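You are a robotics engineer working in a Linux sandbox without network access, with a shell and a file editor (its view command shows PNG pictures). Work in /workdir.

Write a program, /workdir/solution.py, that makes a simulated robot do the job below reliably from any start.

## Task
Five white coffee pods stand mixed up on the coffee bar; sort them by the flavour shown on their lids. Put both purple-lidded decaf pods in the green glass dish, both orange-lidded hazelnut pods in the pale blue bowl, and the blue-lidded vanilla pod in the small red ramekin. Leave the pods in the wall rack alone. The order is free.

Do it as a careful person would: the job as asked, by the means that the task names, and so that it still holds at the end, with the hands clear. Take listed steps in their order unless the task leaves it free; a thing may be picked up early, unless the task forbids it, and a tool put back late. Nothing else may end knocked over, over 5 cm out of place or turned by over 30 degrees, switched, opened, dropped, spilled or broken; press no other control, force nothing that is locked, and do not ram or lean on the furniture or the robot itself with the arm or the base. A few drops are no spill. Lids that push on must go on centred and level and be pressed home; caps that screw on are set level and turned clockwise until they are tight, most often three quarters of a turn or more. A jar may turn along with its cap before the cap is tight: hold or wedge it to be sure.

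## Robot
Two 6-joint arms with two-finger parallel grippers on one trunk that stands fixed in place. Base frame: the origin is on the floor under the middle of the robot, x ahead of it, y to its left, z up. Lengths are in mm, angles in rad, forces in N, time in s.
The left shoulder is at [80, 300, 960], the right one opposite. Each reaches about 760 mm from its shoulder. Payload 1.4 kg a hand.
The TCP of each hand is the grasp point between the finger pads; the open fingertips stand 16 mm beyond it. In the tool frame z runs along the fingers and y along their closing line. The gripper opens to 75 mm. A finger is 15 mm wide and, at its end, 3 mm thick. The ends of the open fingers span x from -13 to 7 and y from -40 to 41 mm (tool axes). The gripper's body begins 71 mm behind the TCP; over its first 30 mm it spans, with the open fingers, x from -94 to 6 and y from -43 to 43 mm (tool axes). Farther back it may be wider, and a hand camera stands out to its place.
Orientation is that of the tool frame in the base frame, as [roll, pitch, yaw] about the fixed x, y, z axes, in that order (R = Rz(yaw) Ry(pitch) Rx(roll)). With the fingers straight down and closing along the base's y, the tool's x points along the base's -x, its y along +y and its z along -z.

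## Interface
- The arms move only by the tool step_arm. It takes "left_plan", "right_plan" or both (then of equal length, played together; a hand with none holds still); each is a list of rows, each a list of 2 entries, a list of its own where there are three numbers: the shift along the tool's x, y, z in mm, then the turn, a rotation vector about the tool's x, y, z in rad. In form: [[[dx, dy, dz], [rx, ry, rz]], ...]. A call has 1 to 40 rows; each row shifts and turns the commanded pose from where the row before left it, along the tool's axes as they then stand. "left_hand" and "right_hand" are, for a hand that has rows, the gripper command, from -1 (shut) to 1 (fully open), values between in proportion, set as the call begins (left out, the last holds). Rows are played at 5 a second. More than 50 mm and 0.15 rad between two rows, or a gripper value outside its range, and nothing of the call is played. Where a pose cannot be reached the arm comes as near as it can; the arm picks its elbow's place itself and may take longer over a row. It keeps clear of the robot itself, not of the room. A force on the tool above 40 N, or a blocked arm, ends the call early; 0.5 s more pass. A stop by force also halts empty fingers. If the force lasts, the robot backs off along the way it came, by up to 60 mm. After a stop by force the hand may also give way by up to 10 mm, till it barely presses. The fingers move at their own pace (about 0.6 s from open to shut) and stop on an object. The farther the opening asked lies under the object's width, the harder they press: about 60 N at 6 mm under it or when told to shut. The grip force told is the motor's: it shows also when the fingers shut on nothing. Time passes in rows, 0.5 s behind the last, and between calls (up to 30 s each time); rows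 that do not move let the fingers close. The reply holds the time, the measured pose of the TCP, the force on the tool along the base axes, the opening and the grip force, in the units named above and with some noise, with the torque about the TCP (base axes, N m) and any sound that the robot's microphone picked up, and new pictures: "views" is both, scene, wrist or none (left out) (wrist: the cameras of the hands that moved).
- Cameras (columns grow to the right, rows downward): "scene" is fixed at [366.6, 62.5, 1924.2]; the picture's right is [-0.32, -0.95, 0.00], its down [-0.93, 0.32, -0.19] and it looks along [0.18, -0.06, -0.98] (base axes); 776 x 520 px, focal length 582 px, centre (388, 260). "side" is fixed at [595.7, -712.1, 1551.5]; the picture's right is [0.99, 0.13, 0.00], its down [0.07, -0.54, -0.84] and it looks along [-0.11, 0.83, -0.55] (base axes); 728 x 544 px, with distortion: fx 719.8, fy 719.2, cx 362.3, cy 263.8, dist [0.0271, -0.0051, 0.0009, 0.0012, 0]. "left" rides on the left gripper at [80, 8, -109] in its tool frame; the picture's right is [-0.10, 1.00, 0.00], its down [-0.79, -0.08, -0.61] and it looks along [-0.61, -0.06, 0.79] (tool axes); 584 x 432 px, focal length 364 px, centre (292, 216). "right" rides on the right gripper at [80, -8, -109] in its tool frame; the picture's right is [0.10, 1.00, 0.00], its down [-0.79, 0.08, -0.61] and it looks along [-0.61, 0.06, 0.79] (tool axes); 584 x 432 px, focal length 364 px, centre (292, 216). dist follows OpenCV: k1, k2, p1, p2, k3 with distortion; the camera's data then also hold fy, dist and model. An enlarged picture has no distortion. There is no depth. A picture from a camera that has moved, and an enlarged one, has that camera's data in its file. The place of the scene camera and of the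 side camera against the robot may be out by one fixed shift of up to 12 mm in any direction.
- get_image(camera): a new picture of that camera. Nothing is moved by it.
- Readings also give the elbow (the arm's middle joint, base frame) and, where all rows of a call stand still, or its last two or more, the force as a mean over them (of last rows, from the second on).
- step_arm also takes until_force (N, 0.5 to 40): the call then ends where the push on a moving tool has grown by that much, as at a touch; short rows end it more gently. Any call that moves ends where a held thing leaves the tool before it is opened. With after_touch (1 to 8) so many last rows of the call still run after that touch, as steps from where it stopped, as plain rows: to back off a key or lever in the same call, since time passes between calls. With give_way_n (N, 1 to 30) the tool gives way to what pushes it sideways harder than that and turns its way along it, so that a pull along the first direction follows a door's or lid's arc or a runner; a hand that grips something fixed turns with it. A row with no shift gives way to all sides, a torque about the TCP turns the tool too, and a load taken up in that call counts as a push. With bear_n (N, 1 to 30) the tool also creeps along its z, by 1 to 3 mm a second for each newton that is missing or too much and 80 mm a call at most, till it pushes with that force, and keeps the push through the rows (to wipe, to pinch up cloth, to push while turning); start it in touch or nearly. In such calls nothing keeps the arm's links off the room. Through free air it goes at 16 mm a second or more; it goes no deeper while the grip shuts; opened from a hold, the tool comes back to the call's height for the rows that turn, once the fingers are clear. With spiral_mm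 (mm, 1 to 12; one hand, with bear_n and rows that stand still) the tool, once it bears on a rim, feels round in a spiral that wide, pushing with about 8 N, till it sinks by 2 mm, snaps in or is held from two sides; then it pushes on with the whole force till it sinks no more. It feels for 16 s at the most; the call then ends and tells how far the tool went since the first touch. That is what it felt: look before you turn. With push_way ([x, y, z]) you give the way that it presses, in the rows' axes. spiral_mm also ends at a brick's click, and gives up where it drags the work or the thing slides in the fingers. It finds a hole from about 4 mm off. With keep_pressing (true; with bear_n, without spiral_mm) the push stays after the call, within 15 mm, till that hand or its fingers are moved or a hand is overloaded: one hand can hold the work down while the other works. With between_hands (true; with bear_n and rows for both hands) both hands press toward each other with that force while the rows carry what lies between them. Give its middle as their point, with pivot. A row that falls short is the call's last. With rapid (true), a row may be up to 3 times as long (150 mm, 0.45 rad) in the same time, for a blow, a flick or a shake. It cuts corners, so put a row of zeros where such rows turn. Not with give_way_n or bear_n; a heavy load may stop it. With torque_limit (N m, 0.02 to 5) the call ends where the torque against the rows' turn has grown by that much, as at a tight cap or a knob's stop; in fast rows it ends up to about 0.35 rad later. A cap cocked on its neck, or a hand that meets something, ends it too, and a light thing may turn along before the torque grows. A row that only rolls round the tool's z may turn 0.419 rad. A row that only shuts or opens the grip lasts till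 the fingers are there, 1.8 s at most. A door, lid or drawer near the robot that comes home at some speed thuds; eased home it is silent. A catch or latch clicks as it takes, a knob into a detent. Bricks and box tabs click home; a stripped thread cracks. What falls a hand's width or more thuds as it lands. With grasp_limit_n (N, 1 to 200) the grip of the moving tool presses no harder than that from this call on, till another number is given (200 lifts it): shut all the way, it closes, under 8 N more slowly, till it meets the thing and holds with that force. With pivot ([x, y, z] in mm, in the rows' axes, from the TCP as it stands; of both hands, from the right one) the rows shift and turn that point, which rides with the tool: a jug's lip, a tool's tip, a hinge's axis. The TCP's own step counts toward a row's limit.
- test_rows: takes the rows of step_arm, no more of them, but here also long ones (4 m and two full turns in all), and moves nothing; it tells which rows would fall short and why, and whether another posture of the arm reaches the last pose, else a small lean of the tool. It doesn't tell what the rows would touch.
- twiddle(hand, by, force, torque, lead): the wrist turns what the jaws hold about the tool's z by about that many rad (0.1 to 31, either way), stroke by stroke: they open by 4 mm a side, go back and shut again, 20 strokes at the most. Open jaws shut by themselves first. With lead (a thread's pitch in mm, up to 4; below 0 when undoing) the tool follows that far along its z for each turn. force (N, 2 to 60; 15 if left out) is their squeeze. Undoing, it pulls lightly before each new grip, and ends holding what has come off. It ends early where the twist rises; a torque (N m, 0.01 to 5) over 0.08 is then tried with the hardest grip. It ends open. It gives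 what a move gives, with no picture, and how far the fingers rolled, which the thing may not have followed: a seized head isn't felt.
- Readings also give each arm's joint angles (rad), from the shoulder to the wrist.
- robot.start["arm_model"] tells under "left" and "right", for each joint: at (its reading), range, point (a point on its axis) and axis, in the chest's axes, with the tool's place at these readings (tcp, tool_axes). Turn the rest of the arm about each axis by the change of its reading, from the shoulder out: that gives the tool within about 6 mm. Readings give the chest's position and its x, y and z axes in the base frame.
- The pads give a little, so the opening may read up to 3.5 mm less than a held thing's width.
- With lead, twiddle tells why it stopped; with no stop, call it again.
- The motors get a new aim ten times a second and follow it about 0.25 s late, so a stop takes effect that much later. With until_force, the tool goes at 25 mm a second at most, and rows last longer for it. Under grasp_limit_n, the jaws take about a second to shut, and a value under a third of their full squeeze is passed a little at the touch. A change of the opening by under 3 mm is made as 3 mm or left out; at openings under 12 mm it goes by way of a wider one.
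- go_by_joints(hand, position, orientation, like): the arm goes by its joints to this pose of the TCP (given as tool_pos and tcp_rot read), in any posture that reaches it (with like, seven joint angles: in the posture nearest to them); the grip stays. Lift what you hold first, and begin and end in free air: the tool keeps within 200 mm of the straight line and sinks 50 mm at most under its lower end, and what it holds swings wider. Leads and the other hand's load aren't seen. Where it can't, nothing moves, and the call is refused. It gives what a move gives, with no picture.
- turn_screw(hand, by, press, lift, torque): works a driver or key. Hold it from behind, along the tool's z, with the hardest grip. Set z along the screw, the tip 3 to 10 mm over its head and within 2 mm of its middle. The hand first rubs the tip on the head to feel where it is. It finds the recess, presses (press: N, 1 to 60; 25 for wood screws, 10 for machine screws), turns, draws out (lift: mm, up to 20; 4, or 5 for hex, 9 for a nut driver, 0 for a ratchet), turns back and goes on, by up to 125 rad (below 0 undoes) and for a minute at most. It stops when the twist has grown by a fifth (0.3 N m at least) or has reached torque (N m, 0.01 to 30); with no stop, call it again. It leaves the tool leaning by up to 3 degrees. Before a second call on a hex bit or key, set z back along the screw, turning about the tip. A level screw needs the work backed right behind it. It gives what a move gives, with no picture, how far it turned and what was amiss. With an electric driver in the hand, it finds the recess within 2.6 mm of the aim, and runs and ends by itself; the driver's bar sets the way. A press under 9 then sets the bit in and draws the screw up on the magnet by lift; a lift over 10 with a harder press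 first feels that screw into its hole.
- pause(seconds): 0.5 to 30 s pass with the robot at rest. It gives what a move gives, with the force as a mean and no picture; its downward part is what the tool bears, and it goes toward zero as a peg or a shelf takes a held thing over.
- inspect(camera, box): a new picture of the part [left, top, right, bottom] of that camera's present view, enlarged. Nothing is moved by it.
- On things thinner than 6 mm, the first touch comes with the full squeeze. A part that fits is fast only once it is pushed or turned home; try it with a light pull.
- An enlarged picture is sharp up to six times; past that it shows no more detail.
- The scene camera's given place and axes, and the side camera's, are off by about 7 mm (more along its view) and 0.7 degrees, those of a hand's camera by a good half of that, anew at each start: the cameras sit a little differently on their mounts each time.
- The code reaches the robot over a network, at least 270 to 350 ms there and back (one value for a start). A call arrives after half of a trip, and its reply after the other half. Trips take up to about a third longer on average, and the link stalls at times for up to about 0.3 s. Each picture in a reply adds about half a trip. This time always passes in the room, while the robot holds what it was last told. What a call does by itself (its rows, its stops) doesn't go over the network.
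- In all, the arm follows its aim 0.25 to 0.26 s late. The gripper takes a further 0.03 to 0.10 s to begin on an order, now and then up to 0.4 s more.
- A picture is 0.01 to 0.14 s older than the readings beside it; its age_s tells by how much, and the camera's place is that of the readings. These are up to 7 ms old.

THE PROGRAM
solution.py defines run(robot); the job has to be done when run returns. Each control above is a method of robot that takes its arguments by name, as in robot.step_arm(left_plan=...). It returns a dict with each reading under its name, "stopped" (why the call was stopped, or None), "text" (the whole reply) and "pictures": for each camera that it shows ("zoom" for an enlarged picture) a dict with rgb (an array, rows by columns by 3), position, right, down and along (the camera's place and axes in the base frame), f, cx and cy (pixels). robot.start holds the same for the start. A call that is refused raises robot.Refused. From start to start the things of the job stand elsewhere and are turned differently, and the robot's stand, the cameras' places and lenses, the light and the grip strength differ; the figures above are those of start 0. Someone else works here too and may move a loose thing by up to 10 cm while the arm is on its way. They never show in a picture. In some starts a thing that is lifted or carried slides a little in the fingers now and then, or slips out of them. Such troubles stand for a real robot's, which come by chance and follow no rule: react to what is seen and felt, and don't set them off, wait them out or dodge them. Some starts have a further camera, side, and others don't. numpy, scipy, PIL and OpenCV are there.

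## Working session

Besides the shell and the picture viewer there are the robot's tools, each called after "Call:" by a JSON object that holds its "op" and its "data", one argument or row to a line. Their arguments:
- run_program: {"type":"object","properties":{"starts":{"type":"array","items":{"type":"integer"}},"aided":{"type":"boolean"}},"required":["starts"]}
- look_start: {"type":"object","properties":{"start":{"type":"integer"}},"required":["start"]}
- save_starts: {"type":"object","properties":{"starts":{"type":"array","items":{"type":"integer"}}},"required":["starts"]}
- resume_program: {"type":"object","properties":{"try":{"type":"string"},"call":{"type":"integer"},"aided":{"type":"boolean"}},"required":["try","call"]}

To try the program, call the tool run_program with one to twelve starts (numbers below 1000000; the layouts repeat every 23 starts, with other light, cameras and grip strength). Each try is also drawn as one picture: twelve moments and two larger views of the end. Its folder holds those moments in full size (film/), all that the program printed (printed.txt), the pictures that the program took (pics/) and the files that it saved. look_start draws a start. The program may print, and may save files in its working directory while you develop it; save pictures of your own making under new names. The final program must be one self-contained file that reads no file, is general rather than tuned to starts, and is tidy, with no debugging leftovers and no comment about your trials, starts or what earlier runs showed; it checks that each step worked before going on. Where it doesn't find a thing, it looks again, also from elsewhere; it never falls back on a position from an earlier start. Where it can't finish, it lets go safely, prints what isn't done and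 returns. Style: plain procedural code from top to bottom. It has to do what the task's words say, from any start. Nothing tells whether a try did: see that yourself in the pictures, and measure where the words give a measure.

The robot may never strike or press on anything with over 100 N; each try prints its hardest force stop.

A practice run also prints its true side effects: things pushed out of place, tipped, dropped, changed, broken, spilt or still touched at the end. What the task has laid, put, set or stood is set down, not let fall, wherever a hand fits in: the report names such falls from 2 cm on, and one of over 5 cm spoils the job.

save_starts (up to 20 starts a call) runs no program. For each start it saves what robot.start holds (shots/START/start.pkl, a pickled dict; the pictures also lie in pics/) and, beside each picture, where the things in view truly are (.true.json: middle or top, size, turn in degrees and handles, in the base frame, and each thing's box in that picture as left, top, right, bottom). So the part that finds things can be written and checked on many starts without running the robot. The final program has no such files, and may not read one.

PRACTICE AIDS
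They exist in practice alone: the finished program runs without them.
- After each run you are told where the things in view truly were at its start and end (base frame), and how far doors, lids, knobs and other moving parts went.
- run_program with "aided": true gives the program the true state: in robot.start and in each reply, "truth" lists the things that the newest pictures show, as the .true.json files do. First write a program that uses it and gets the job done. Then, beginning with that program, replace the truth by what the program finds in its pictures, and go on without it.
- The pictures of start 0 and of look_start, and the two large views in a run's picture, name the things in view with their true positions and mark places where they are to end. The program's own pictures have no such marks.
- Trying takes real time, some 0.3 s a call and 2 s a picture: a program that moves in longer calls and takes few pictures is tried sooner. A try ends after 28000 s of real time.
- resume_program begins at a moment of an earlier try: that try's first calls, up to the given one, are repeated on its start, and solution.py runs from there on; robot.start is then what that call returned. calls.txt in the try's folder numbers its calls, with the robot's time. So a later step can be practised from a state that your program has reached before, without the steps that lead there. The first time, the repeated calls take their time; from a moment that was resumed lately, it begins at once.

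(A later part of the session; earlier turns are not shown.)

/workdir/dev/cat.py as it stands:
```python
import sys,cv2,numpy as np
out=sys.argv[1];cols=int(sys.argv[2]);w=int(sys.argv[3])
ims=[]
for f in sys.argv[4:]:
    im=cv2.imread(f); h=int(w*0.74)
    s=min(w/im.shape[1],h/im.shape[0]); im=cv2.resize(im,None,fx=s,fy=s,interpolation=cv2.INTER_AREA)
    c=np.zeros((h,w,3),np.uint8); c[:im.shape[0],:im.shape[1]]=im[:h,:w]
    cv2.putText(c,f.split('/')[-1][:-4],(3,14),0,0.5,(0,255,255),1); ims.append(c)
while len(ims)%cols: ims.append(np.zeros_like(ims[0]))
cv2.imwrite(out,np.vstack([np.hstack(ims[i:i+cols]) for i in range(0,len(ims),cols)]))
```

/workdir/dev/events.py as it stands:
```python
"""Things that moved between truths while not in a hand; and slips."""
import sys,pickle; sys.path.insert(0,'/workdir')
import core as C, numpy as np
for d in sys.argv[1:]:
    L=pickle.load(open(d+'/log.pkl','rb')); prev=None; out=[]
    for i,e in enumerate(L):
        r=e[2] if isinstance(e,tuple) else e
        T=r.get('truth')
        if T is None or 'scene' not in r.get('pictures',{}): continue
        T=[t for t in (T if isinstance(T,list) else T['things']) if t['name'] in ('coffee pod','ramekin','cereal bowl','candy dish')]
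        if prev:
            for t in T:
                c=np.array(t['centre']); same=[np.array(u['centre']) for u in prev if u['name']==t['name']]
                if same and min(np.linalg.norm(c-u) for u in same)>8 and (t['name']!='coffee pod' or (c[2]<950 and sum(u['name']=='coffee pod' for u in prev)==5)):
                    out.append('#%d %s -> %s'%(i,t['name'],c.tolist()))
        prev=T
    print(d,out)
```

Call:
{"op": "run_program", "data": {
  "starts": [4,7,9,10,12,13,14,15],
  "aided": true
}}

```text
start 4: the program ran to its end; ended at 257 s after 101 calls; force stops 0; side effects: none; picture: runs/011_start4/film.png
truly, at the start (base frame, mm): coffee pod middle [516.0, -60.0, 947.0], turned -115.0 degrees; candy dish middle [607.0, -193.0, 958.0], turned -178.0 degrees; coffee pod middle [470.0, -150.0, 947.0], turned 99.0 degrees; coffee pod middle [527.0, 160.0, 947.0], turned -39.0 degrees; cereal bowl middle [674.0, 146.0, 950.0], turned -1.0 degrees; coffee pod middle [634.0, 295.0, 947.0], turned -1.0 degrees; coffee pod middle [508.0, 53.0, 947.0], turned 43.0 degrees; ramekin middle [669.0, -57.0, 948.0], turned 171.0 degrees; creamer cup middle [603.0, -369.0, 945.0], turned -90.0 degrees; creamer cup middle [609.0, -409.0, 945.0], turned -50.0 degrees; creamer cup middle [614.0, -447.0, 945.0], turned -10.0 degrees; sachet basket middle [640.0, -400.0, 1040.0], turned -82.0 degrees; sweetener pack middle [642.0, -400.0, 998.0], turned -82.0 degrees; sweetener pack middle [659.0, -400.0, 1002.0], turned -82.0 degrees; sweetener pack middle [675.0, -400.0, 1006.0], turned -82.0 degrees; tall mug middle [564.0, -570.0, 1024.0], turned -94.0 degrees
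truly, at the end (base frame, mm): coffee pod middle [586.0, -190.0, 955.0], turned -128.0 degrees; candy dish middle [607.0, -193.0, 958.0], turned -178.0 degrees; coffee pod middle [629.0, -188.0, 954.0], turned 87.0 degrees; coffee pod middle [699.0, 138.0, 960.0], turned -43.0 degrees; cereal bowl middle [674.0, 146.0, 950.0], turned -1.0 degrees; coffee pod middle [651.0, 153.0, 960.0], turned -11.0 degrees; coffee pod middle [674.0, -56.0, 952.0], turned 29.0 degrees; ramekin middle [669.0, -57.0, 948.0], turned 171.0 degrees; tall mug middle [564.0, -570.0, 1024.0], turned -94.0 degrees; creamer cup middle [603.0, -369.0, 945.0], turned -90.0 degrees; creamer cup middle [609.0, -409.0, 945.0], turned -50.0 degrees; brewer lid middle [568.0, -590.0, 1228.0], turned to -0.0 degrees (shut 0.0, open 88.0); cup size dial middle [511.0, -683.0, 955.0], turned to 0.0 degrees (shut 0.0, open 120.0); creamer cup middle [614.0, -447.0, 945.0], turned -10.0 degrees; sweetener pack middle [642.0, -400.0, 998.0], turned -82.0 degrees; sachet basket middle [640.0, -400.0, 1040.0], turned -82.0 degrees
truly, parts that move: brewer lid turns from 0 (shut) to 88 (open) degrees: -0 at the start, -0 to -0 on the way, -0 at the end; cup size dial turns from 0 (shut) to 120 (open) degrees: 0 at the start, 0 to 0 on the way, 0 at the end
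pick failed at call 50
All five pods are sorted.

start 7: the program ran to its end; ended at 235 s after 87 calls; force stops 0; side effects: none; picture: runs/011_start7/film.png
truly, at the start (base frame, mm): coffee pod middle [536.0, -17.0, 947.0], turned -63.0 degrees; candy dish middle [683.0, -146.0, 958.0], turned -2.0 degrees; coffee pod middle [515.0, -127.0, 947.0], turned 107.0 degrees; coffee pod middle [579.0, 157.0, 947.0], turned -81.0 degrees; cereal bowl middle [726.0, 262.0, 950.0], turned 164.0 degrees; coffee pod middle [539.0, 268.0, 947.0], turned -44.0 degrees; coffee pod middle [540.0, 69.0, 947.0], turned -131.0 degrees; ramekin middle [709.0, 56.0, 948.0], turned -110.0 degrees; creamer cup middle [653.0, -319.0, 945.0], turned -90.0 degrees; creamer cup middle [659.0, -359.0, 945.0], turned -50.0 degrees; creamer cup middle [664.0, -397.0, 945.0], turned -10.0 degrees; sachet basket middle [690.0, -350.0, 1040.0], turned -82.0 degrees; sweetener pack middle [692.0, -350.0, 998.0], turned -82.0 degrees; sweetener pack middle [709.0, -350.0, 1002.0], turned -82.0 degrees; tall mug middle [614.0, -520.0, 1024.0], turned -94.0 degrees; sweetener pack middle [725.0, -350.0, 1006.0], turned -82.0 degrees
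truly, at the end (base frame, mm): coffee pod middle [664.0, -151.0, 955.0], turned -81.0 degrees; candy dish middle [683.0, -146.0, 958.0], turned -2.0 degrees; coffee pod middle [705.0, -138.0, 954.0], turned 101.0 degrees; coffee pod middle [700.0, 263.0, 960.0], turned -71.0 degrees; cereal bowl middle [726.0, 262.0, 950.0], turned 164.0 degrees; coffee pod middle [751.0, 261.0, 960.0], turned -36.0 degrees; coffee pod middle [718.0, 51.0, 952.0], turned -125.0 degrees; ramekin middle [709.0, 56.0, 948.0], turned -110.0 degrees; brew key middle [554.0, -503.0, 1159.0], slid to -0.0 (shut 0.0, open 2.0); tall mug middle [614.0, -520.0, 1024.0], turned -94.0 degrees; cup size dial middle [561.0, -633.0, 955.0], turned to 0.0 degrees (shut 0.0, open 120.0); brewer lid middle [618.0, -540.0, 1228.0], turned to -0.0 degrees (shut 0.0, open 88.0); creamer cup middle [659.0, -359.0, 945.0], turned -50.0 degrees; creamer cup middle [664.0, -397.0, 945.0], turned -10.0 degrees; creamer cup middle [653.0, -319.0, 945.0], turned -90.0 degrees
truly, parts that move: brew key slides from 0 (shut) to 2 (open) mm: -0 at the start, -0 to -0 on the way, -0 at the end; brewer lid turns from 0 (shut) to 88 (open) degrees: -0 at the start, -0 to -0 on the way, -0 at the end; cup size dial turns from 0 (shut) to 120 (open) degrees: 0 at the start, 0 to 0 on the way, 0 at the end
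All five pods are sorted.

start 9: the program ran to its end; ended at 237 s after 86 calls; force stops 0; side effects: none; picture: runs/011_start9/film.png
truly, at the start (base frame, mm): coffee pod middle [606.0, -46.0, 947.0], turned -3.0 degrees; candy dish middle [660.0, -165.0, 958.0], turned -90.0 degrees; coffee pod middle [510.0, 43.0, 947.0], turned -4.0 degrees; coffee pod middle [546.0, 192.0, 947.0], turned -19.0 degrees; cereal bowl middle [735.0, 242.0, 950.0], turned -150.0 degrees; coffee pod middle [528.0, 315.0, 947.0], turned 30.0 degrees; coffee pod middle [589.0, 31.0, 947.0], turned 131.0 degrees; ramekin middle [715.0, 49.0, 948.0], turned 179.0 degrees; creamer cup middle [653.0, -319.0, 945.0], turned -90.0 degrees; creamer cup middle [659.0, -359.0, 945.0], turned -50.0 degrees; creamer cup middle [664.0, -397.0, 945.0], turned -10.0 degrees; sachet basket middle [690.0, -350.0, 1040.0], turned -82.0 degrees; sweetener pack middle [692.0, -350.0, 998.0], turned -82.0 degrees; sweetener pack middle [709.0, -350.0, 1002.0], turned -82.0 degrees; tall mug middle [614.0, -520.0, 1024.0], turned -94.0 degrees; sweetener pack middle [725.0, -350.0, 1006.0], turned -82.0 degrees
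truly, at the end (base frame, mm): coffee pod middle [640.0, -168.0, 955.0], turned 3.0 degrees; candy dish middle [660.0, -165.0, 958.0], turned -90.0 degrees; coffee pod middle [683.0, -157.0, 954.0], turned -30.0 degrees; coffee pod middle [712.0, 245.0, 960.0], turned -19.0 degrees; cereal bowl middle [735.0, 242.0, 950.0], turned -150.0 degrees; coffee pod middle [761.0, 241.0, 960.0], turned 17.0 degrees; coffee pod middle [724.0, 43.0, 952.0], turned 134.0 degrees; ramekin middle [715.0, 49.0, 948.0], turned 178.0 degrees; brew key middle [554.0, -503.0, 1159.0], slid to -0.0 (shut 0.0, open 2.0); tall mug middle [614.0, -520.0, 1024.0], turned -94.0 degrees; cup size dial middle [561.0, -633.0, 955.0], turned to 0.0 degrees (shut 0.0, open 120.0); brewer lid middle [618.0, -540.0, 1228.0], turned to -0.0 degrees (shut 0.0, open 88.0); creamer cup middle [659.0, -359.0, 945.0], turned -50.0 degrees; creamer cup middle [664.0, -397.0, 945.0], turned -10.0 degrees; creamer cup middle [653.0, -319.0, 945.0], turned -90.0 degrees
truly, parts that move: brew key slides from 0 (shut) to 2 (open) mm: -0 at the start, -0 to -0 on the way, -0 at the end; cup size dial turns from 0 (shut) to 120 (open) degrees: 0 at the start, 0 to 0 on the way, 0 at the end; brewer lid turns from 0 (shut) to 88 (open) degrees: -0 at the start, -0 to -0 on the way, -0 at the end
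All five pods are sorted.

start 10: the program ran to its end; ended at 251 s after 95 calls; force stops 0; side effects: none; picture: runs/011_start10/film.png
truly, at the start (base frame, mm): coffee pod middle [587.0, -154.0, 947.0], turned 97.0 degrees; candy dish middle [635.0, -290.0, 958.0], turned 91.0 degrees; coffee pod middle [515.0, -281.0, 947.0], turned -18.0 degrees; coffee pod middle [537.0, 11.0, 947.0], turned 69.0 degrees; cereal bowl middle [731.0, 110.0, 950.0], turned -120.0 degrees; coffee pod middle [573.0, 213.0, 947.0], turned 12.0 degrees; coffee pod middle [572.0, -69.0, 947.0], turned 98.0 degrees; ramekin middle [690.0, -90.0, 948.0], turned 167.0 degrees; creamer cup middle [653.0, -469.0, 945.0], turned -90.0 degrees; creamer cup middle [659.0, -509.0, 945.0], turned -50.0 degrees; tea bag middle [649.0, 636.0, 935.0], turned -93.0 degrees; mug cupboard right door middle [519.0, 235.0, 492.0], turned to 0.0 degrees (shut 0.0, open 105.0); creamer cup middle [664.0, -547.0, 945.0], turned -10.0 degrees; sachet basket middle [690.0, -500.0, 1040.0], turned -82.0 degrees; left coffee cupboard door middle [519.0, -290.0, 492.0], turned to 0.0 degrees (shut 0.0, open 105.0); sweetener pack middle [692.0, -500.0, 998.0], turned -82.0 degrees
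truly, at the end (base frame, mm): coffee pod middle [615.0, -289.0, 955.0], turned 85.0 degrees; candy dish middle [635.0, -290.0, 958.0], turned 91.0 degrees; coffee pod middle [659.0, -291.0, 954.0], turned -17.0 degrees; coffee pod middle [709.0, 111.0, 960.0], turned 78.0 degrees; cereal bowl middle [731.0, 110.0, 950.0], turned -120.0 degrees; coffee pod middle [756.0, 101.0, 960.0], turned 6.0 degrees; coffee pod middle [687.0, -87.0, 952.0], turned 144.0 degrees; ramekin middle [690.0, -90.0, 948.0], turned 167.0 degrees; brew key middle [554.0, -653.0, 1159.0], slid to -0.0 (shut 0.0, open 2.0); creamer cup middle [653.0, -469.0, 945.0], turned -90.0 degrees; creamer cup middle [659.0, -509.0, 945.0], turned -50.0 degrees
truly, parts that move: mug cupboard right door turns from 0 (shut) to 105 (open) degrees: 0 at the start, 0 to 0 on the way, 0 at the end; left coffee cupboard door turns from 0 (shut) to 105 (open) degrees: 0 at the start, 0 to 0 on the way, 0 at the end; brew key slides from 0 (shut) to 2 (open) mm: -0 at the start, -0 to -0 on the way, -0 at the end
All five pods are sorted.

start 12: the program ran to its end; ended at 223 s after 85 calls; force stops 0; side effects: none; picture: runs/011_start12/film.png
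truly, at the start (base frame, mm): coffee pod middle [577.0, 34.0, 947.0], turned 73.0 degrees; candy dish middle [660.0, -115.0, 958.0], turned -90.0 degrees; coffee pod middle [512.0, -93.0, 947.0], turned -83.0 degrees; coffee pod middle [523.0, 253.0, 947.0], turned 71.0 degrees; cereal bowl middle [731.0, 335.0, 950.0], turned -127.0 degrees; coffee pod middle [534.0, 342.0, 947.0], turned 68.0 degrees; coffee pod middle [638.0, 167.0, 947.0], turned 65.0 degrees; ramekin middle [680.0, 57.0, 948.0], turned 8.0 degrees; creamer cup middle [653.0, -269.0, 945.0], turned -90.0 degrees; creamer cup middle [659.0, -309.0, 945.0], turned -50.0 degrees; creamer cup middle [664.0, -347.0, 945.0], turned -10.0 degrees; sachet basket middle [690.0, -300.0, 1040.0], turned -82.0 degrees; tall mug middle [614.0, -470.0, 1024.0], turned -94.0 degrees; sweetener pack middle [692.0, -300.0, 998.0], turned -82.0 degrees; sweetener pack middle [709.0, -300.0, 1002.0], turned -82.0 degrees; cup size dial middle [561.0, -583.0, 955.0], turned to 0.0 degrees (shut 0.0, open 120.0)
truly, at the end (base frame, mm): coffee pod middle [639.0, -115.0, 955.0], turned 58.0 degrees; candy dish middle [660.0, -115.0, 958.0], turned -90.0 degrees; coffee pod middle [683.0, -109.0, 954.0], turned -86.0 degrees; coffee pod middle [758.0, 334.0, 960.0], turned 78.0 degrees; cereal bowl middle [731.0, 335.0, 950.0], turned -127.0 degrees; coffee pod middle [708.0, 339.0, 960.0], turned 81.0 degrees; coffee pod middle [674.0, 57.0, 952.0], turned 55.0 degrees; ramekin middle [680.0, 57.0, 948.0], turned 8.0 degrees; brew key middle [554.0, -453.0, 1159.0], slid to -0.0 (shut 0.0, open 2.0); cup size dial middle [561.0, -583.0, 955.0], turned to 0.0 degrees (shut 0.0, open 120.0); tall mug middle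 [614.0, -470.0, 1024.0], turned -94.0 degrees; brewer lid middle [618.0, -490.0, 1228.0], turned to -0.0 degrees (shut 0.0, open 88.0); creamer cup middle [664.0, -347.0, 945.0], turned -10.0 degrees; creamer cup middle [659.0, -309.0, 945.0], turned -50.0 degrees
truly, parts that move: cup size dial turns from 0 (shut) to 120 (open) degrees: 0 at the start, 0 to 0 on the way, 0 at the end; brew key slides from 0 (shut) to 2 (open) mm: -0 at the start, -0 to -0 on the way, -0 at the end; brewer lid turns from 0 (shut) to 88 (open) degrees: -0 at the start, -0 to -0 on the way, -0 at the end
All five pods are sorted.

start 13: the program ran to its end; ended at 236 s after 92 calls; force stops 0; side effects: none; picture: runs/011_start13/film.png
truly, at the start (base frame, mm): coffee pod middle [587.0, -90.0, 947.0], turned -83.0 degrees; candy dish middle [610.0, -215.0, 958.0], turned -90.0 degrees; coffee pod middle [463.0, -98.0, 947.0], turned -168.0 degrees; coffee pod middle [507.0, 176.0, 947.0], turned 124.0 degrees; cereal bowl middle [652.0, 226.0, 950.0], turned 100.0 degrees; coffee pod middle [465.0, 275.0, 947.0], turned 148.0 degrees; coffee pod middle [560.0, -14.0, 947.0], turned -6.0 degrees; ramekin middle [678.0, 5.0, 948.0], turned 81.0 degrees; sachet basket middle [640.0, -400.0, 1040.0], turned -82.0 degrees; sweetener pack middle [642.0, -400.0, 998.0], turned -82.0 degrees; sweetener pack middle [659.0, -400.0, 1002.0], turned -82.0 degrees; sweetener pack middle [675.0, -400.0, 1006.0], turned -82.0 degrees; mug cupboard right door middle [470.0, 335.0, 492.0], turned to 0.0 degrees (shut 0.0, open 105.0); left coffee cupboard door middle [470.0, -190.0, 492.0], turned to 0.0 degrees (shut 0.0, open 105.0)
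truly, at the end (base frame, mm): coffee pod middle [589.0, -222.0, 955.0], turned -106.0 degrees; candy dish middle [610.0, -215.0, 958.0], turned -90.0 degrees; coffee pod middle [632.0, -211.0, 954.0], turned 178.0 degrees; coffee pod middle [633.0, 224.0, 961.0], turned 126.0 degrees; cereal bowl middle [652.0, 226.0, 950.0], turned 100.0 degrees; coffee pod middle [677.0, 225.0, 960.0], turned 146.0 degrees; coffee pod middle [689.0, 12.0, 952.0], turned -15.0 degrees; ramekin middle [678.0, 5.0, 948.0], turned 81.0 degrees; brew key middle [504.0, -553.0, 1159.0], slid to -0.0 (shut 0.0, open 2.0); tall mug middle [564.0, -570.0, 1024.0], turned -94.0 degrees; brewer lid middle [568.0, -590.0, 1228.0], turned to -0.0 degrees (shut 0.0, open 88.0); sweetener pack middle [642.0, -400.0, 998.0], turned -82.0 degrees; sachet basket middle [640.0, -400.0, 1040.0], turned -82.0 degrees; sweetener pack middle [659.0, -400.0, 1002.0], turned -82.0 degrees; sweetener pack middle [675.0, -400.0, 1006.0], turned -82.0 degrees; pod brewer middle [610.0, -628.0, 1075.0], turned -90.0 degrees
truly, parts that move: mug cupboard right door turns from 0 (shut) to 105 (open) degrees: 0 at the start, 0 to 0 on the way, 0 at the end; left coffee cupboard door turns from 0 (shut) to 105 (open) degrees: 0 at the start, 0 to 0 on the way, 0 at the end; brewer lid turns from 0 (shut) to 88 (open) degrees: -0 at the start, -0 to -0 on the way, -0 at the end; brew key slides from 0 (shut) to 2 (open) mm: -0 at the start, -0 to -0 on the way, -0 at the end
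resync at 59
All five pods are sorted.

start 14: the program ran to its end; ended at 239 s after 91 calls; force stops 0; side effects: none; picture: runs/011_start14/film.png
truly, at the start (base frame, mm): coffee pod middle [533.0, -74.0, 947.0], turned -96.0 degrees; candy dish middle [624.0, -194.0, 958.0], turned -174.0 degrees; coffee pod middle [469.0, -185.0, 947.0], turned -161.0 degrees; coffee pod middle [471.0, 14.0, 947.0], turned -96.0 degrees; cereal bowl middle [673.0, 177.0, 950.0], turned -4.0 degrees; coffee pod middle [483.0, 211.0, 947.0], turned -158.0 degrees; coffee pod middle [491.0, 128.0, 947.0], turned 59.0 degrees; ramekin middle [672.0, -3.0, 948.0], turned 71.0 degrees; creamer cup middle [603.0, -369.0, 945.0], turned -90.0 degrees; creamer cup middle [609.0, -409.0, 945.0], turned -50.0 degrees; creamer cup middle [614.0, -447.0, 945.0], turned -10.0 degrees; sachet basket middle [640.0, -400.0, 1040.0], turned -82.0 degrees; sweetener pack middle [642.0, -400.0, 998.0], turned -82.0 degrees; sweetener pack middle [659.0, -400.0, 1002.0], turned -82.0 degrees; sweetener pack middle [675.0, -400.0, 1006.0], turned -82.0 degrees; tall mug middle [564.0, -570.0, 1024.0], turned -94.0 degrees
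truly, at the end (base frame, mm): coffee pod middle [605.0, -205.0, 955.0], turned -111.0 degrees; candy dish middle [624.0, -194.0, 958.0], turned -174.0 degrees; coffee pod middle [644.0, -182.0, 954.0], turned -176.0 degrees; coffee pod middle [655.0, 195.0, 960.0], turned -73.0 degrees; cereal bowl middle [673.0, 177.0, 950.0], turned -3.0 degrees; coffee pod middle [698.0, 171.0, 960.0], turned -154.0 degrees; coffee pod middle [675.0, -2.0, 952.0], turned 48.0 degrees; ramekin middle [672.0, -3.0, 948.0], turned 71.0 degrees; brew key middle [504.0, -553.0, 1159.0], slid to -0.0 (shut 0.0, open 2.0); tall mug middle [564.0, -570.0, 1024.0], turned -94.0 degrees; creamer cup middle [603.0, -369.0, 945.0], turned -90.0 degrees; creamer cup middle [609.0, -409.0, 945.0], turned -50.0 degrees; brewer lid middle [568.0, -590.0, 1228.0], turned to -0.0 degrees (shut 0.0, open 88.0); creamer cup middle [614.0, -447.0, 945.0], turned -10.0 degrees; cup size dial middle [511.0, -683.0, 955.0], turned to 0.0 degrees (shut 0.0, open 120.0); sweetener pack middle [642.0, -400.0, 998.0], turned -82.0 degrees
truly, parts that move: brew key slides from 0 (shut) to 2 (open) mm: -0 at the start, -0 to -0 on the way, -0 at the end; brewer lid turns from 0 (shut) to 88 (open) degrees: -0 at the start, -0 to -0 on the way, -0 at the end; cup size dial turns from 0 (shut) to 120 (open) degrees: 0 at the start, 0 to 0 on the way, 0 at the end
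All five pods are sorted.

start 15: the program ran to its end; ended at 508 s after 189 calls; force stops 0; side effects: none; picture: runs/011_start15/film.png
truly, at the start (base frame, mm): coffee pod middle [610.0, -48.0, 947.0], turned 161.0 degrees; candy dish middle [610.0, -165.0, 958.0], turned -90.0 degrees; coffee pod middle [475.0, -100.0, 947.0], turned 148.0 degrees; coffee pod middle [485.0, 159.0, 947.0], turned -75.0 degrees; cereal bowl middle [647.0, 229.0, 950.0], turned 24.0 degrees; coffee pod middle [485.0, 283.0, 947.0], turned 75.0 degrees; coffee pod middle [484.0, -15.0, 947.0], turned 104.0 degrees; ramekin middle [668.0, 46.0, 948.0], turned 6.0 degrees; creamer cup middle [603.0, -319.0, 945.0], turned -90.0 degrees; creamer cup middle [609.0, -359.0, 945.0], turned -50.0 degrees; creamer cup middle [614.0, -397.0, 945.0], turned -10.0 degrees; sachet basket middle [640.0, -350.0, 1040.0], turned -82.0 degrees; sweetener pack middle [642.0, -350.0, 998.0], turned -82.0 degrees; sweetener pack middle [659.0, -350.0, 1002.0], turned -82.0 degrees; sweetener pack middle [675.0, -350.0, 1006.0], turned -82.0 degrees; mug cupboard right door middle [470.0, 385.0, 492.0], turned to 0.0 degrees (shut 0.0, open 105.0)
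truly, at the end (base frame, mm): coffee pod middle [588.0, -165.0, 955.0], turned 160.0 degrees; candy dish middle [609.0, -164.0, 958.0], turned -89.0 degrees; coffee pod middle [632.0, -160.0, 954.0], turned 135.0 degrees; coffee pod middle [633.0, 251.0, 960.0], turned -70.0 degrees; cereal bowl middle [647.0, 229.0, 950.0], turned 24.0 degrees; coffee pod middle [662.0, 211.0, 960.0], turned 68.0 degrees; coffee pod middle [659.0, 33.0, 952.0], turned 118.0 degrees; ramekin middle [667.0, 46.0, 948.0], turned 7.0 degrees; brew key middle [504.0, -503.0, 1159.0], slid to -0.0 (shut 0.0, open 2.0); tall mug middle [564.0, -520.0, 1024.0], turned -94.0 degrees; cup size dial middle [511.0, -633.0, 955.0], turned to 0.0 degrees (shut 0.0, open 120.0); brewer lid middle [568.0, -540.0, 1228.0], turned to -0.0 degrees (shut 0.0, open 88.0); creamer cup middle [609.0, -359.0, 945.0], turned -50.0 degrees; creamer cup middle [614.0, -397.0, 945.0], turned -10.0 degrees; creamer cup middle [603.0, -319.0, 945.0], turned -90.0 degrees; sweetener pack middle [642.0, -350.0, 998.0], turned -82.0 degrees
truly, parts that move: mug cupboard right door turns from 0 (shut) to 105 (open) degrees: 0 at the start, 0 to 0 on the way, 0 at the end; brew key slides from 0 (shut) to 2 (open) mm: -0 at the start, -0 to -0 on the way, -0 at the end; cup size dial turns from 0 (shut) to 120 (open) degrees: 0 at the start, 0 to 0 on the way, 0 at the end; brewer lid turns from 0 (shut) to 88 (open) degrees: -0 at the start, -0 to -0 on the way, -0 at the end
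lower failed at call 70
lower failed at call 73
lower failed at call 76
lower failed at call 79
place failed at call 81
lower failed at call 97
lower failed at call 101
lower failed at call 105
lower failed at call 109
place failed at call 111
lower failed at call 145
lower failed at call 149
lower failed at call 153
lower failed at call 157
place failed at call 159
lower failed at call 174
lower failed at call 178
All five pods are sorted.
```

```bash
cd /workdir && python3 dev/rep.py runs/011_start* && python3 dev/events.py runs/011_start*
```

```text
runs/011_start10 ob ob 
   r purp3(2 42) c0.6/g1 rel tilt 41.6 lag 0.5 
   r purp4(15 36) c8.9/g5 rel tilt 35.6 lag -8.8 
   r blue7(24 48) c13.3/g10 rel tilt 54.4 lag 6.8 
   l oran6(-9 54) c43.9/g15 rel tilt 72.9 lag 5.4 
   l oran5(-30 54) c4.4/g1 rel tilt 60.3 lag 2.9 
   end
runs/011_start12 ob ob 
   r purp3(24 48) c0.6/g1 rel tilt 48.1 lag -3.4 
   l oran5(-5 54) c2.7/g1 rel tilt 67.2 lag 4.6 
   l oran6(5 48) c4.2/g1 rel tilt 53.3 lag 5.8 
   l blue7(-12 48) c5.2/g5 rel tilt 57.8 lag 3.5 
   r purp4(32 48) c13.4/g5 rel tilt 47.5 lag -6.2 
   end
runs/011_start13 ob ob 
   r purp3(25 42) c0.6/g1 rel tilt 42.2 lag -0.4 
   l oran5(-4 42) c0.6/g1 rel tilt 43.7 lag 4.1 
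   l oran6(-15 42) c5.6/g1 SHORT#58 rel 
   r purp4(9 36) c5.6/g1 rel tilt 35.6 lag -8.1 
   r blue7(29 48) c5.7/g1 rel tilt 62. lag 6.8 
   end
runs/011_start14 ob ob 
   r purp3(16 42) c0.6/g1 rel tilt 42.1 lag 3.1 
   l oran6(-11 48) c0.9/g1 rel tilt 53. lag 2.7 
   l oran5(-34 42) c4.0/g1 rel tilt 41.8 lag -5. 
   l blue7(-21 48) c5.4/g1 rel tilt 60. lag 2.8 
   r purp4(26 36) c9.0/g1 rel tilt 35.7 lag -3.5 
   end
runs/011_start15 ob ob 
   l oran6(-2 42) c0.6/g1 rel tilt 42.6 lag 3.8 
   r purp3(25 42) c0.6/g1 rel tilt 41.9 lag -0.2 
   l oran5(-18 42) c4.8/g1 rel tilt 42.7 lag -1.2 
   l blue7(-36 42) c8.4/g5 MISFIT#70 LOOK#70 lower!#70 S7#72 c8.5/g5 MISFIT#73 LOOK#73 lower!#73 S7#75 c8.5/g5 MISFIT#76 LOOK#76 lower!#76 S7#78 c8.5/g5 MISFIT#79 LOOK#79 lower!#79 S7#81 place!#81 set_down None#86 
   l blue7(-36 48) c4.9/g1 MISFIT#97 LOOK#97 lower!#97 S7#99 c4.1/g1 MISFIT#101 LOOK#101 lower!#101 S7#103 c3.8/g1 MISFIT#105 LOOK#105 lower!#105 S7#107 c4.9/g1 MISFIT#109 LOOK#109 lower!#109 S7#111 place!#111 set_down None#115 
   l purp4(-44 60) c13.0/g5 rel tilt 61.5 lag 1.2 
   l blue7(-36 48) c4.2/g1 MISFIT#145 LOOK#145 lower!#145 S7#147 c3.6/g1 MISFIT#149 LOOK#149 lower!#149 S7#151 c3.6/g1 MISFIT#153 LOOK#153 lower!#153 S7#155 c4.2/g1 MISFIT#157 LOOK#157 lower!#157 S7#159 place!#159 set_down None#163 
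   l blue7(-36 48) c4.2/g1 MISFIT#174 LOOK#174 lower!#174 S7#176 c3.9/g5 MISFIT#178 LOOK#178 lower!#178 S7#180 c3.6/g1 rel tilt 51. lag -0.7 
   end
runs/011_start4 ob ob 
   r purp3(20 42) c0.6/g1 rel tilt 41.7 lag -5.9 
   l oran5(-16 54) c0.8/g1 rel tilt 60.5 lag 8.2 
   l oran6(-0 42) pick!#50 
   r purp4(27 36) c6.4/g1 rel tilt 36. lag -4.1 
   r blue7(38 48) c4.3/g5 rel tilt 52.3 lag 4.8 
   l oran6(-0 42) c4.2/g1 rel tilt 45.8 lag 5.4 
   end
runs/011_start7 ob ob 
   r purp3(20 48) c1.0/g1 rel tilt 53.5 lag 5.4 
   l oran5(-3 54) c1.5/g1 rel tilt 62.9 lag 6. 
   l oran6(-15 48) c5.0/g1 rel tilt 49.9 lag 5.2 
   r purp4(30 42) c5.5/g1 rel tilt 44. lag 4.9 
   l blue7(-25 54) c5.8/g5 rel tilt 63.3 lag 8.1 
   end
runs/011_start9 ob ob 
   r purp3(37 48) c0.6/g1 rel tilt 48.3 lag 0. 
   l oran6(2 54) c3.6/g1 rel tilt 68.1 lag 6.2 
   l oran5(-12 48) c4.3/g1 rel tilt 53.3 lag 6.8 
   r purp4(24 42) c10.4/g5 rel tilt 41.1 lag -8.2 
   l blue7(-26 54) c7.3/g5 rel tilt 66.1 lag 4.9 
   end
runs/011_start10 []
runs/011_start12 []
runs/011_start13 []
runs/011_start14 []
runs/011_start15 ['#88 coffee pod -> [486.0, -15.0, 947.0]', '#117 coffee pod -> [489.0, -13.0, 947.0]', '#165 coffee pod -> [490.0, -13.0, 947.0]']
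runs/011_start4 []
runs/011_start7 []
runs/011_start9 []
```

```bash
cd /workdir && grep -n "" runs/011_start15/log.txt | sed -n '/#60 /,/#84 /p' | cut -c1-260
```

```text
173:  #60 t158 l n18 [ 435.6   20.6 1034.7] [-35.9  42.1] lag [ 0.4 -0.6  2.3] w 75.0 gf 0.0 F [-2.2, 2.7, -1.7]   
174:look True tool moved [ 2.   2.5 -2.2] | S:bowl1 m1.00 s1.00 d2, S:dish2 m0.82 s1.00 d4, S:rame0 m1.00 s1.00 d5, S:purp4 m1.00 s1.00 d5, dish2 m0.82 s0.79 d5, rame0 m0.96 s1.00 d4, blue7 m0.95 s1.00 d4, purp4 m0.90 s0.98 d5
175:   target blue7 [484.  -15.3 969. ] err[ 0.  -0.3  0. ]
176:  #61 t160 l n5 [456.3   5.8 997.8] [-36.2  41.5] lag [-3.8  3.3  0.1] w 75.0 gf 0.2 F [-2.7, 2.9, -1.9]   
177:look True tool moved [ 0.4  0.9 -0.6] | dish2 m0.82 s0.66 d4, rame0 m0.88 s1.00 d1, blue7 m0.90 s1.00 d1, purp4 m0.97 s0.64 d2
178:   target blue7 [484.  -15.3 969. ] err[-0.  -0.3  0. ]
179:  #62 t163 l n8 [475.6  -8.4 973.3] [-36.2  41.4] lag [-2.8  2.6  0.9] w 75.0 gf 0.0 F [-4.4, 2.6, -1.1]   
180:look True tool moved [ 0.1  0.5 -0.8] | dish2 m1.00 s0.50 d4, rame0 m0.95 s0.71 d1, blue7 m0.93 s1.00 d1, purp4 m1.00 s0.48 d2
181:   target blue7 [484.  -15.3 969. ] err[-0.  -0.3  0. ]
182:  #63 t165 l n2 [477.3  -9.6 969.2] [-36.2  41.1] lag [-3.2  3.  -0.3] w 75.0 gf 0.0 F [-4.1, 3.7, -0.8]   
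183:  #64 t166 l n2 [481.5 -13.8 970.8] [-36.3  41.8] lag [-1.7  1.3  1.5] w 75.0 gf 0.1 F [-3.7, 3.4, -0.7]   
184:  #65 t168 l n2 [481.9 -14.2 971.5] [-36.3  41.9] lag [-0.6  0.1  3.4] w 75.0 gf 0.0 F [0.1, 0.2, 1.4]   
185:  #66 t169 l n2 [481.  -13.4 966.9] [-36.2  41.6] lag [-0.4 -0.3  0.6] w 75.0 gf 0.1 F [2.2, -1.9, 1.2]   
186:  #67 t170 l n2 [481.2 -13.  967.1] [-36.1  41.6] lag [ 0.2 -0.4 -1.1] w 75.0 gf 0.0 F [1.6, -1.3, 0.7]   
187:  #68 t174 l n6 [481.2 -13.3 966.4] [-36.4  41.7] lag [ 0.2 -0.6 -1.7] w 48.2 gf 15.6 F [-0.1, -0.3, 0.3]   
188:== pick True
189:  #69 t176 l n7 [ 480.4  -13.5 1026.8] [-36.5  42.3] lag [-0.9 -0.1  2.5] w 48.2 gf 15.9 F [-5.1, 4.7, -3.1]   
190:feel True tool moved [0. 0. 0.] | pod m0.98 s0.79 d1, pod m0.98 s0.77 d1, pod m0.69 s0.73 d1
191:   held [-4.3 -0.   0.3] -> [-5.1  0.2 -0.6] lean 2 err[-0.4 -0.8  0.6]
192:plan_place cost 8.4 (array([ 0., -0.,  0.]), 'head -23 tilt 42 gap 5')
193:  #70 t180 l n12 [ 603.    70.9 1023.8] [-22.9  42.2] lag [-1.8 -1.2  0.3] w 48.2 gf 15.2 F [7.3, -3.8, 3.8]   
194:   MISFIT left
195:look False tool moved [-0.3 -0.3 -3.7] | S:bowl1 m1.00 s0.81 d2, S:dish2 m0.78 s1.00 d4, S:purp4 m1.00 s0.70 d2, dish2 m0.44 s0.34 d8, rame0 m0.92 s0.57 d20, purp4 m0.41 s1.00 d9
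196:   target rame0 [683.2  58.2 969. ] err[15.2 12.2 -1. ]
197:== lower False
198:  #71 t184 l n14 [ 483.   -13.3 1047.7] [-36.4  40.5] lag [ 2.  -0.2 -9.2] w 48.2 gf 15.9 F [5.6, -3.5, 2.2]   
199:  #72 get_image
200:SURVEY 7
201:      oran6 [661.5 210.8 985. ] lean 2 bowl err[-1.4 -0.5  3. ]
202:      bowl1 [647.1 228.9 975. ] lean 0  err[ 0.1 -0.1  0. ]
203:      dish2 [ 609.5 -166.   991.2] lean 0  err[-0.5 -1.   0.2]
204:      oran5 [632.6 250.6 984.8] lean 2 bowl err[ 0.2 -1.   2.8]
205:      purp3 [ 625.3 -162.   973.4] lean 3 dish err[ 1.1 -1.7 -2.6]
206:      purp4 [610.2 -48.5 968.7] lean 0  err[ 0.2 -0.5 -0.3]
207:      rame0 [668.2  45.2 969. ] lean 0  err[ 0.2 -0.8 -1. ]
208:plan_place cost 8.5 (array([ 0., -0.,  0.]), 'head -23 tilt 42 gap 5')
209:  #73 t189 l n12 [ 603.8   69.6 1025. ] [-22.9  42.6] lag [-0.7 -2.3  1.6] w 48.2 gf 15.1 F [-8.6, 3.6, -2.8]   
210:   MISFIT left
211:look False tool moved [-0.3 -0.3 -3.1] | S:bowl1 m1.00 s0.81 d2, S:dish2 m0.76 s1.00 d4, S:purp4 m1.00 s0.70 d2, dish2 m0.49 s0.33 d8, purp4 m0.30 s1.00 d8, rame0 m0.92 s0.58 d20
212:   target rame0 [683.1  58.4 969.1] err[15.1 12.4 -0.9]
213:== lower False
214:  #74 t193 l n13 [ 480.1  115.8 1051.3] [-36.1  41. ] lag [-1.  -1.1 -5.4] w 48.2 gf 15.9 F [7.7, -3.6, 4.2]   
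215:  #75 get_image
216:SURVEY 7
217:      oran5 [632.7 250.5 985.8] lean 6 bowl err[-0.4 -2.8  3.9]
218:      oran6 [660.6 210.6 985.5] lean 4 bowl err[0.2 0.1 3.5]
219:      bowl1 [647.1 228.9 975. ] lean 0  err[ 0.1 -0.1 -0. ]
220:      dish2 [ 609.5 -166.1  991.2] lean 0  err[-0.5 -1.1  0.2]
221:      purp3 [ 625.3 -162.1  973.5] lean 3 dish err[ 1.2 -1.7 -2.5]
222:      purp4 [610.2 -48.5 968.6] lean 0  err[ 0.2 -0.5 -0.4]
223:      rame0 [668.2  45.2 969. ] lean 0  err[ 0.2 -0.8 -1. ]
224:plan_place cost 8.5 (array([ 0., -0.,  0.]), 'head -23 tilt 42 gap 5')
225:  #76 t198 l n11 [ 604.7   71.9 1028.1] [-22.9  42.8] lag [0.1 0.  4.8] w 48.2 gf 16.0 F [-12.9, 6.2, -4.8]   
226:   MISFIT left
227:look False tool moved [-0.2 -0.2 -2.5] | S:bowl1 m1.00 s0.79 d2, S:dish2 m0.82 s1.00 d4, S:purp4 m1.00 s0.77 d3, dish2 m0.53 s0.32 d7, purp4 m0.37 s1.00 d9, rame0 m0.93 s0.60 d18
228:   target rame0 [682.6  56.8 969.1] err[14.6 10.8 -0.9]
229:== lower False
230:  #77 t202 l n14 [ 482.7  -13.8 1047.5] [-36.4  40.9] lag [ 1.7 -0.7 -9.3] w 48.2 gf 15.5 F [5.9, -3.9, 2.6]   
231:  #78 get_image
232:SURVEY 7
233:      oran6 [661.4 210.6 984.7] lean 1 bowl err[-1.1 -0.1  2.7]
234:      purp3 [ 625.6 -162.5  972.3] lean 2 dish err[ 1.4 -2.  -3.7]
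235:      bowl1 [647.1 228.9 975. ] lean 0  err[ 0.1 -0.1 -0. ]
236:      oran5 [632.7 250.7 984.7] lean 2 bowl err[ 0.2 -0.7  2.8]
237:      dish2 [ 609.5 -166.1  991.2] lean 0  err[-0.5 -1.1  0.2]
238:      purp4 [610.2 -48.6 968.6] lean 0  err[ 0.2 -0.6 -0.4]
239:      rame0 [668.2  45.1 969. ] lean 0  err[ 0.2 -0.9 -1. ]
240:plan_place cost 8.5 (array([ 0., -0.,  0.]), 'head -23 tilt 42 gap 5')
241:  #79 t207 l n12 [ 602.3   71.7 1029.3] [-23.1  42.4] lag [-2.3 -0.1  5.9] w 48.2 gf 15.5 F [-6.5, 2.1, -3.7]   
242:   MISFIT left
243:look False tool moved [-1.2 -0.4 -3. ] | S:bowl1 m1.00 s0.80 d2, S:dish2 m0.79 s1.00 d4, S:purp4 m1.00 s0.70 d2, dish2 m0.56 s0.34 d6, purp4 m0.34 s1.00 d9, rame0 m0.70 s0.60 d20
244:   target rame0 [681.9  58.7 969. ] err[13.9 12.7 -1. ]
245:== lower False
246:  #80 t211 l n13 [ 480.   116.8 1052.1] [-35.8  40.8] lag [-1.  -0.1 -4.7] w 48.2 gf 15.5 F [4.2, -2.7, 2.3]   
247:  #81 get_image
248:SURVEY 7
249:      oran6 [660.7 210.6 985.3] lean 4 bowl err[ 0.2 -0.   3.3]
250:      oran5 [632.6 250.8 984.9] lean 3 bowl err[ 0.1 -1.   3. ]
251:      bowl1 [647.1 228.9 975. ] lean 0  err[ 0.1 -0.1 -0. ]
252:      dish2 [ 609.6 -166.1  991.2] lean 0  err[-0.4 -1.1  0.2]
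253:      purp3 [ 625.6 -162.3  972.9] lean 2 dish err[ 1.3 -1.8 -3.1]
254:      purp4 [610.3 -48.6 968.6] lean 0  err[ 0.3 -0.6 -0.4]
255:      rame0 [668.3  45.2 969. ] lean 0  err[ 0.3 -0.8 -1. ]
256:== place False
257:  #82 t215 l n11 [ 478.   -11.8 1056.8] [-36.8  42.3] lag [-3.   1.2  0.3] w 48.2 gf 15.5 F [-4.8, 4.5, -3.7]   
258:  #83 t218 l n11 [480.2 -13.7 972.7] [-36.6  40.8] lag [-0.5 -0.9 -6.2] w 48.2 gf 15.6 F [4.5, -3.0, 2.2]   
259:  #84 t220 l n4 [483.  -15.3 965.3] [-36.6  41.9] lag [ 2.2 -2.4 -1.2] w 48.2 gf 15.2 F [4.2, -3.0, 2.3]   
```

```bash
cd /workdir && ls runs/011_start15/ | head -80 | tr '\n' ' '; python3 dev/cat.py dev/out.png 2 700 runs/011_start15/d070_left.jpg runs/011_start15/d070_scene.jpg runs/011_start15/d062_left.jpg runs/011_start15/d097_left.jpg
```

```text
calls.txt d005_survey.jpg d006_left.jpg d008_right.jpg d010_survey.jpg d011_left.jpg d011_scene.jpg d012_left.jpg d013_left.jpg d017_held.jpg d018_held.jpg d018_left.jpg d018_scene.jpg d019_held.jpg d019_left.jpg d019_scene.jpg d028_survey.jpg d029_right.jpg d029_scene.jpg d030_right.jpg d031_right.jpg d035_held.jpg d036_held.jpg d036_right.jpg d036_scene.jpg d037_held.jpg d037_right.jpg d037_scene.jpg d042_survey.jpg d043_left.jpg d043_scene.jpg d044_left.jpg d045_left.jpg d050_held.jpg d051_held.jpg d051_left.jpg d051_scene.jpg d052_held.jpg d052_left.jpg d052_scene.jpg d059_survey.jpg d060_left.jpg d060_scene.jpg d061_left.jpg d062_left.jpg d069_held.jpg d070_left.jpg d070_scene.jpg d072_survey.jpg d073_left.jpg d073_scene.jpg d075_survey.jpg d076_left.jpg d076_scene.jpg d078_survey.jpg d079_left.jpg d079_scene.jpg d081_survey.jpg d088_survey.jpg d089_left.jpg d089_scene.jpg d090_left.jpg d091_left.jpg d095_held.jpg d096_held.jpg d096_left.jpg d096_scene.jpg d097_left.jpg d097_scene.jpg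 d099_survey.jpg d100_held.jpg d100_left.jpg d100_scene.jpg d101_left.jpg d101_scene.jpg d103_survey.jpg d104_held.jpg d104_left.jpg d104_scene.jpg d105_left.jpg 
```

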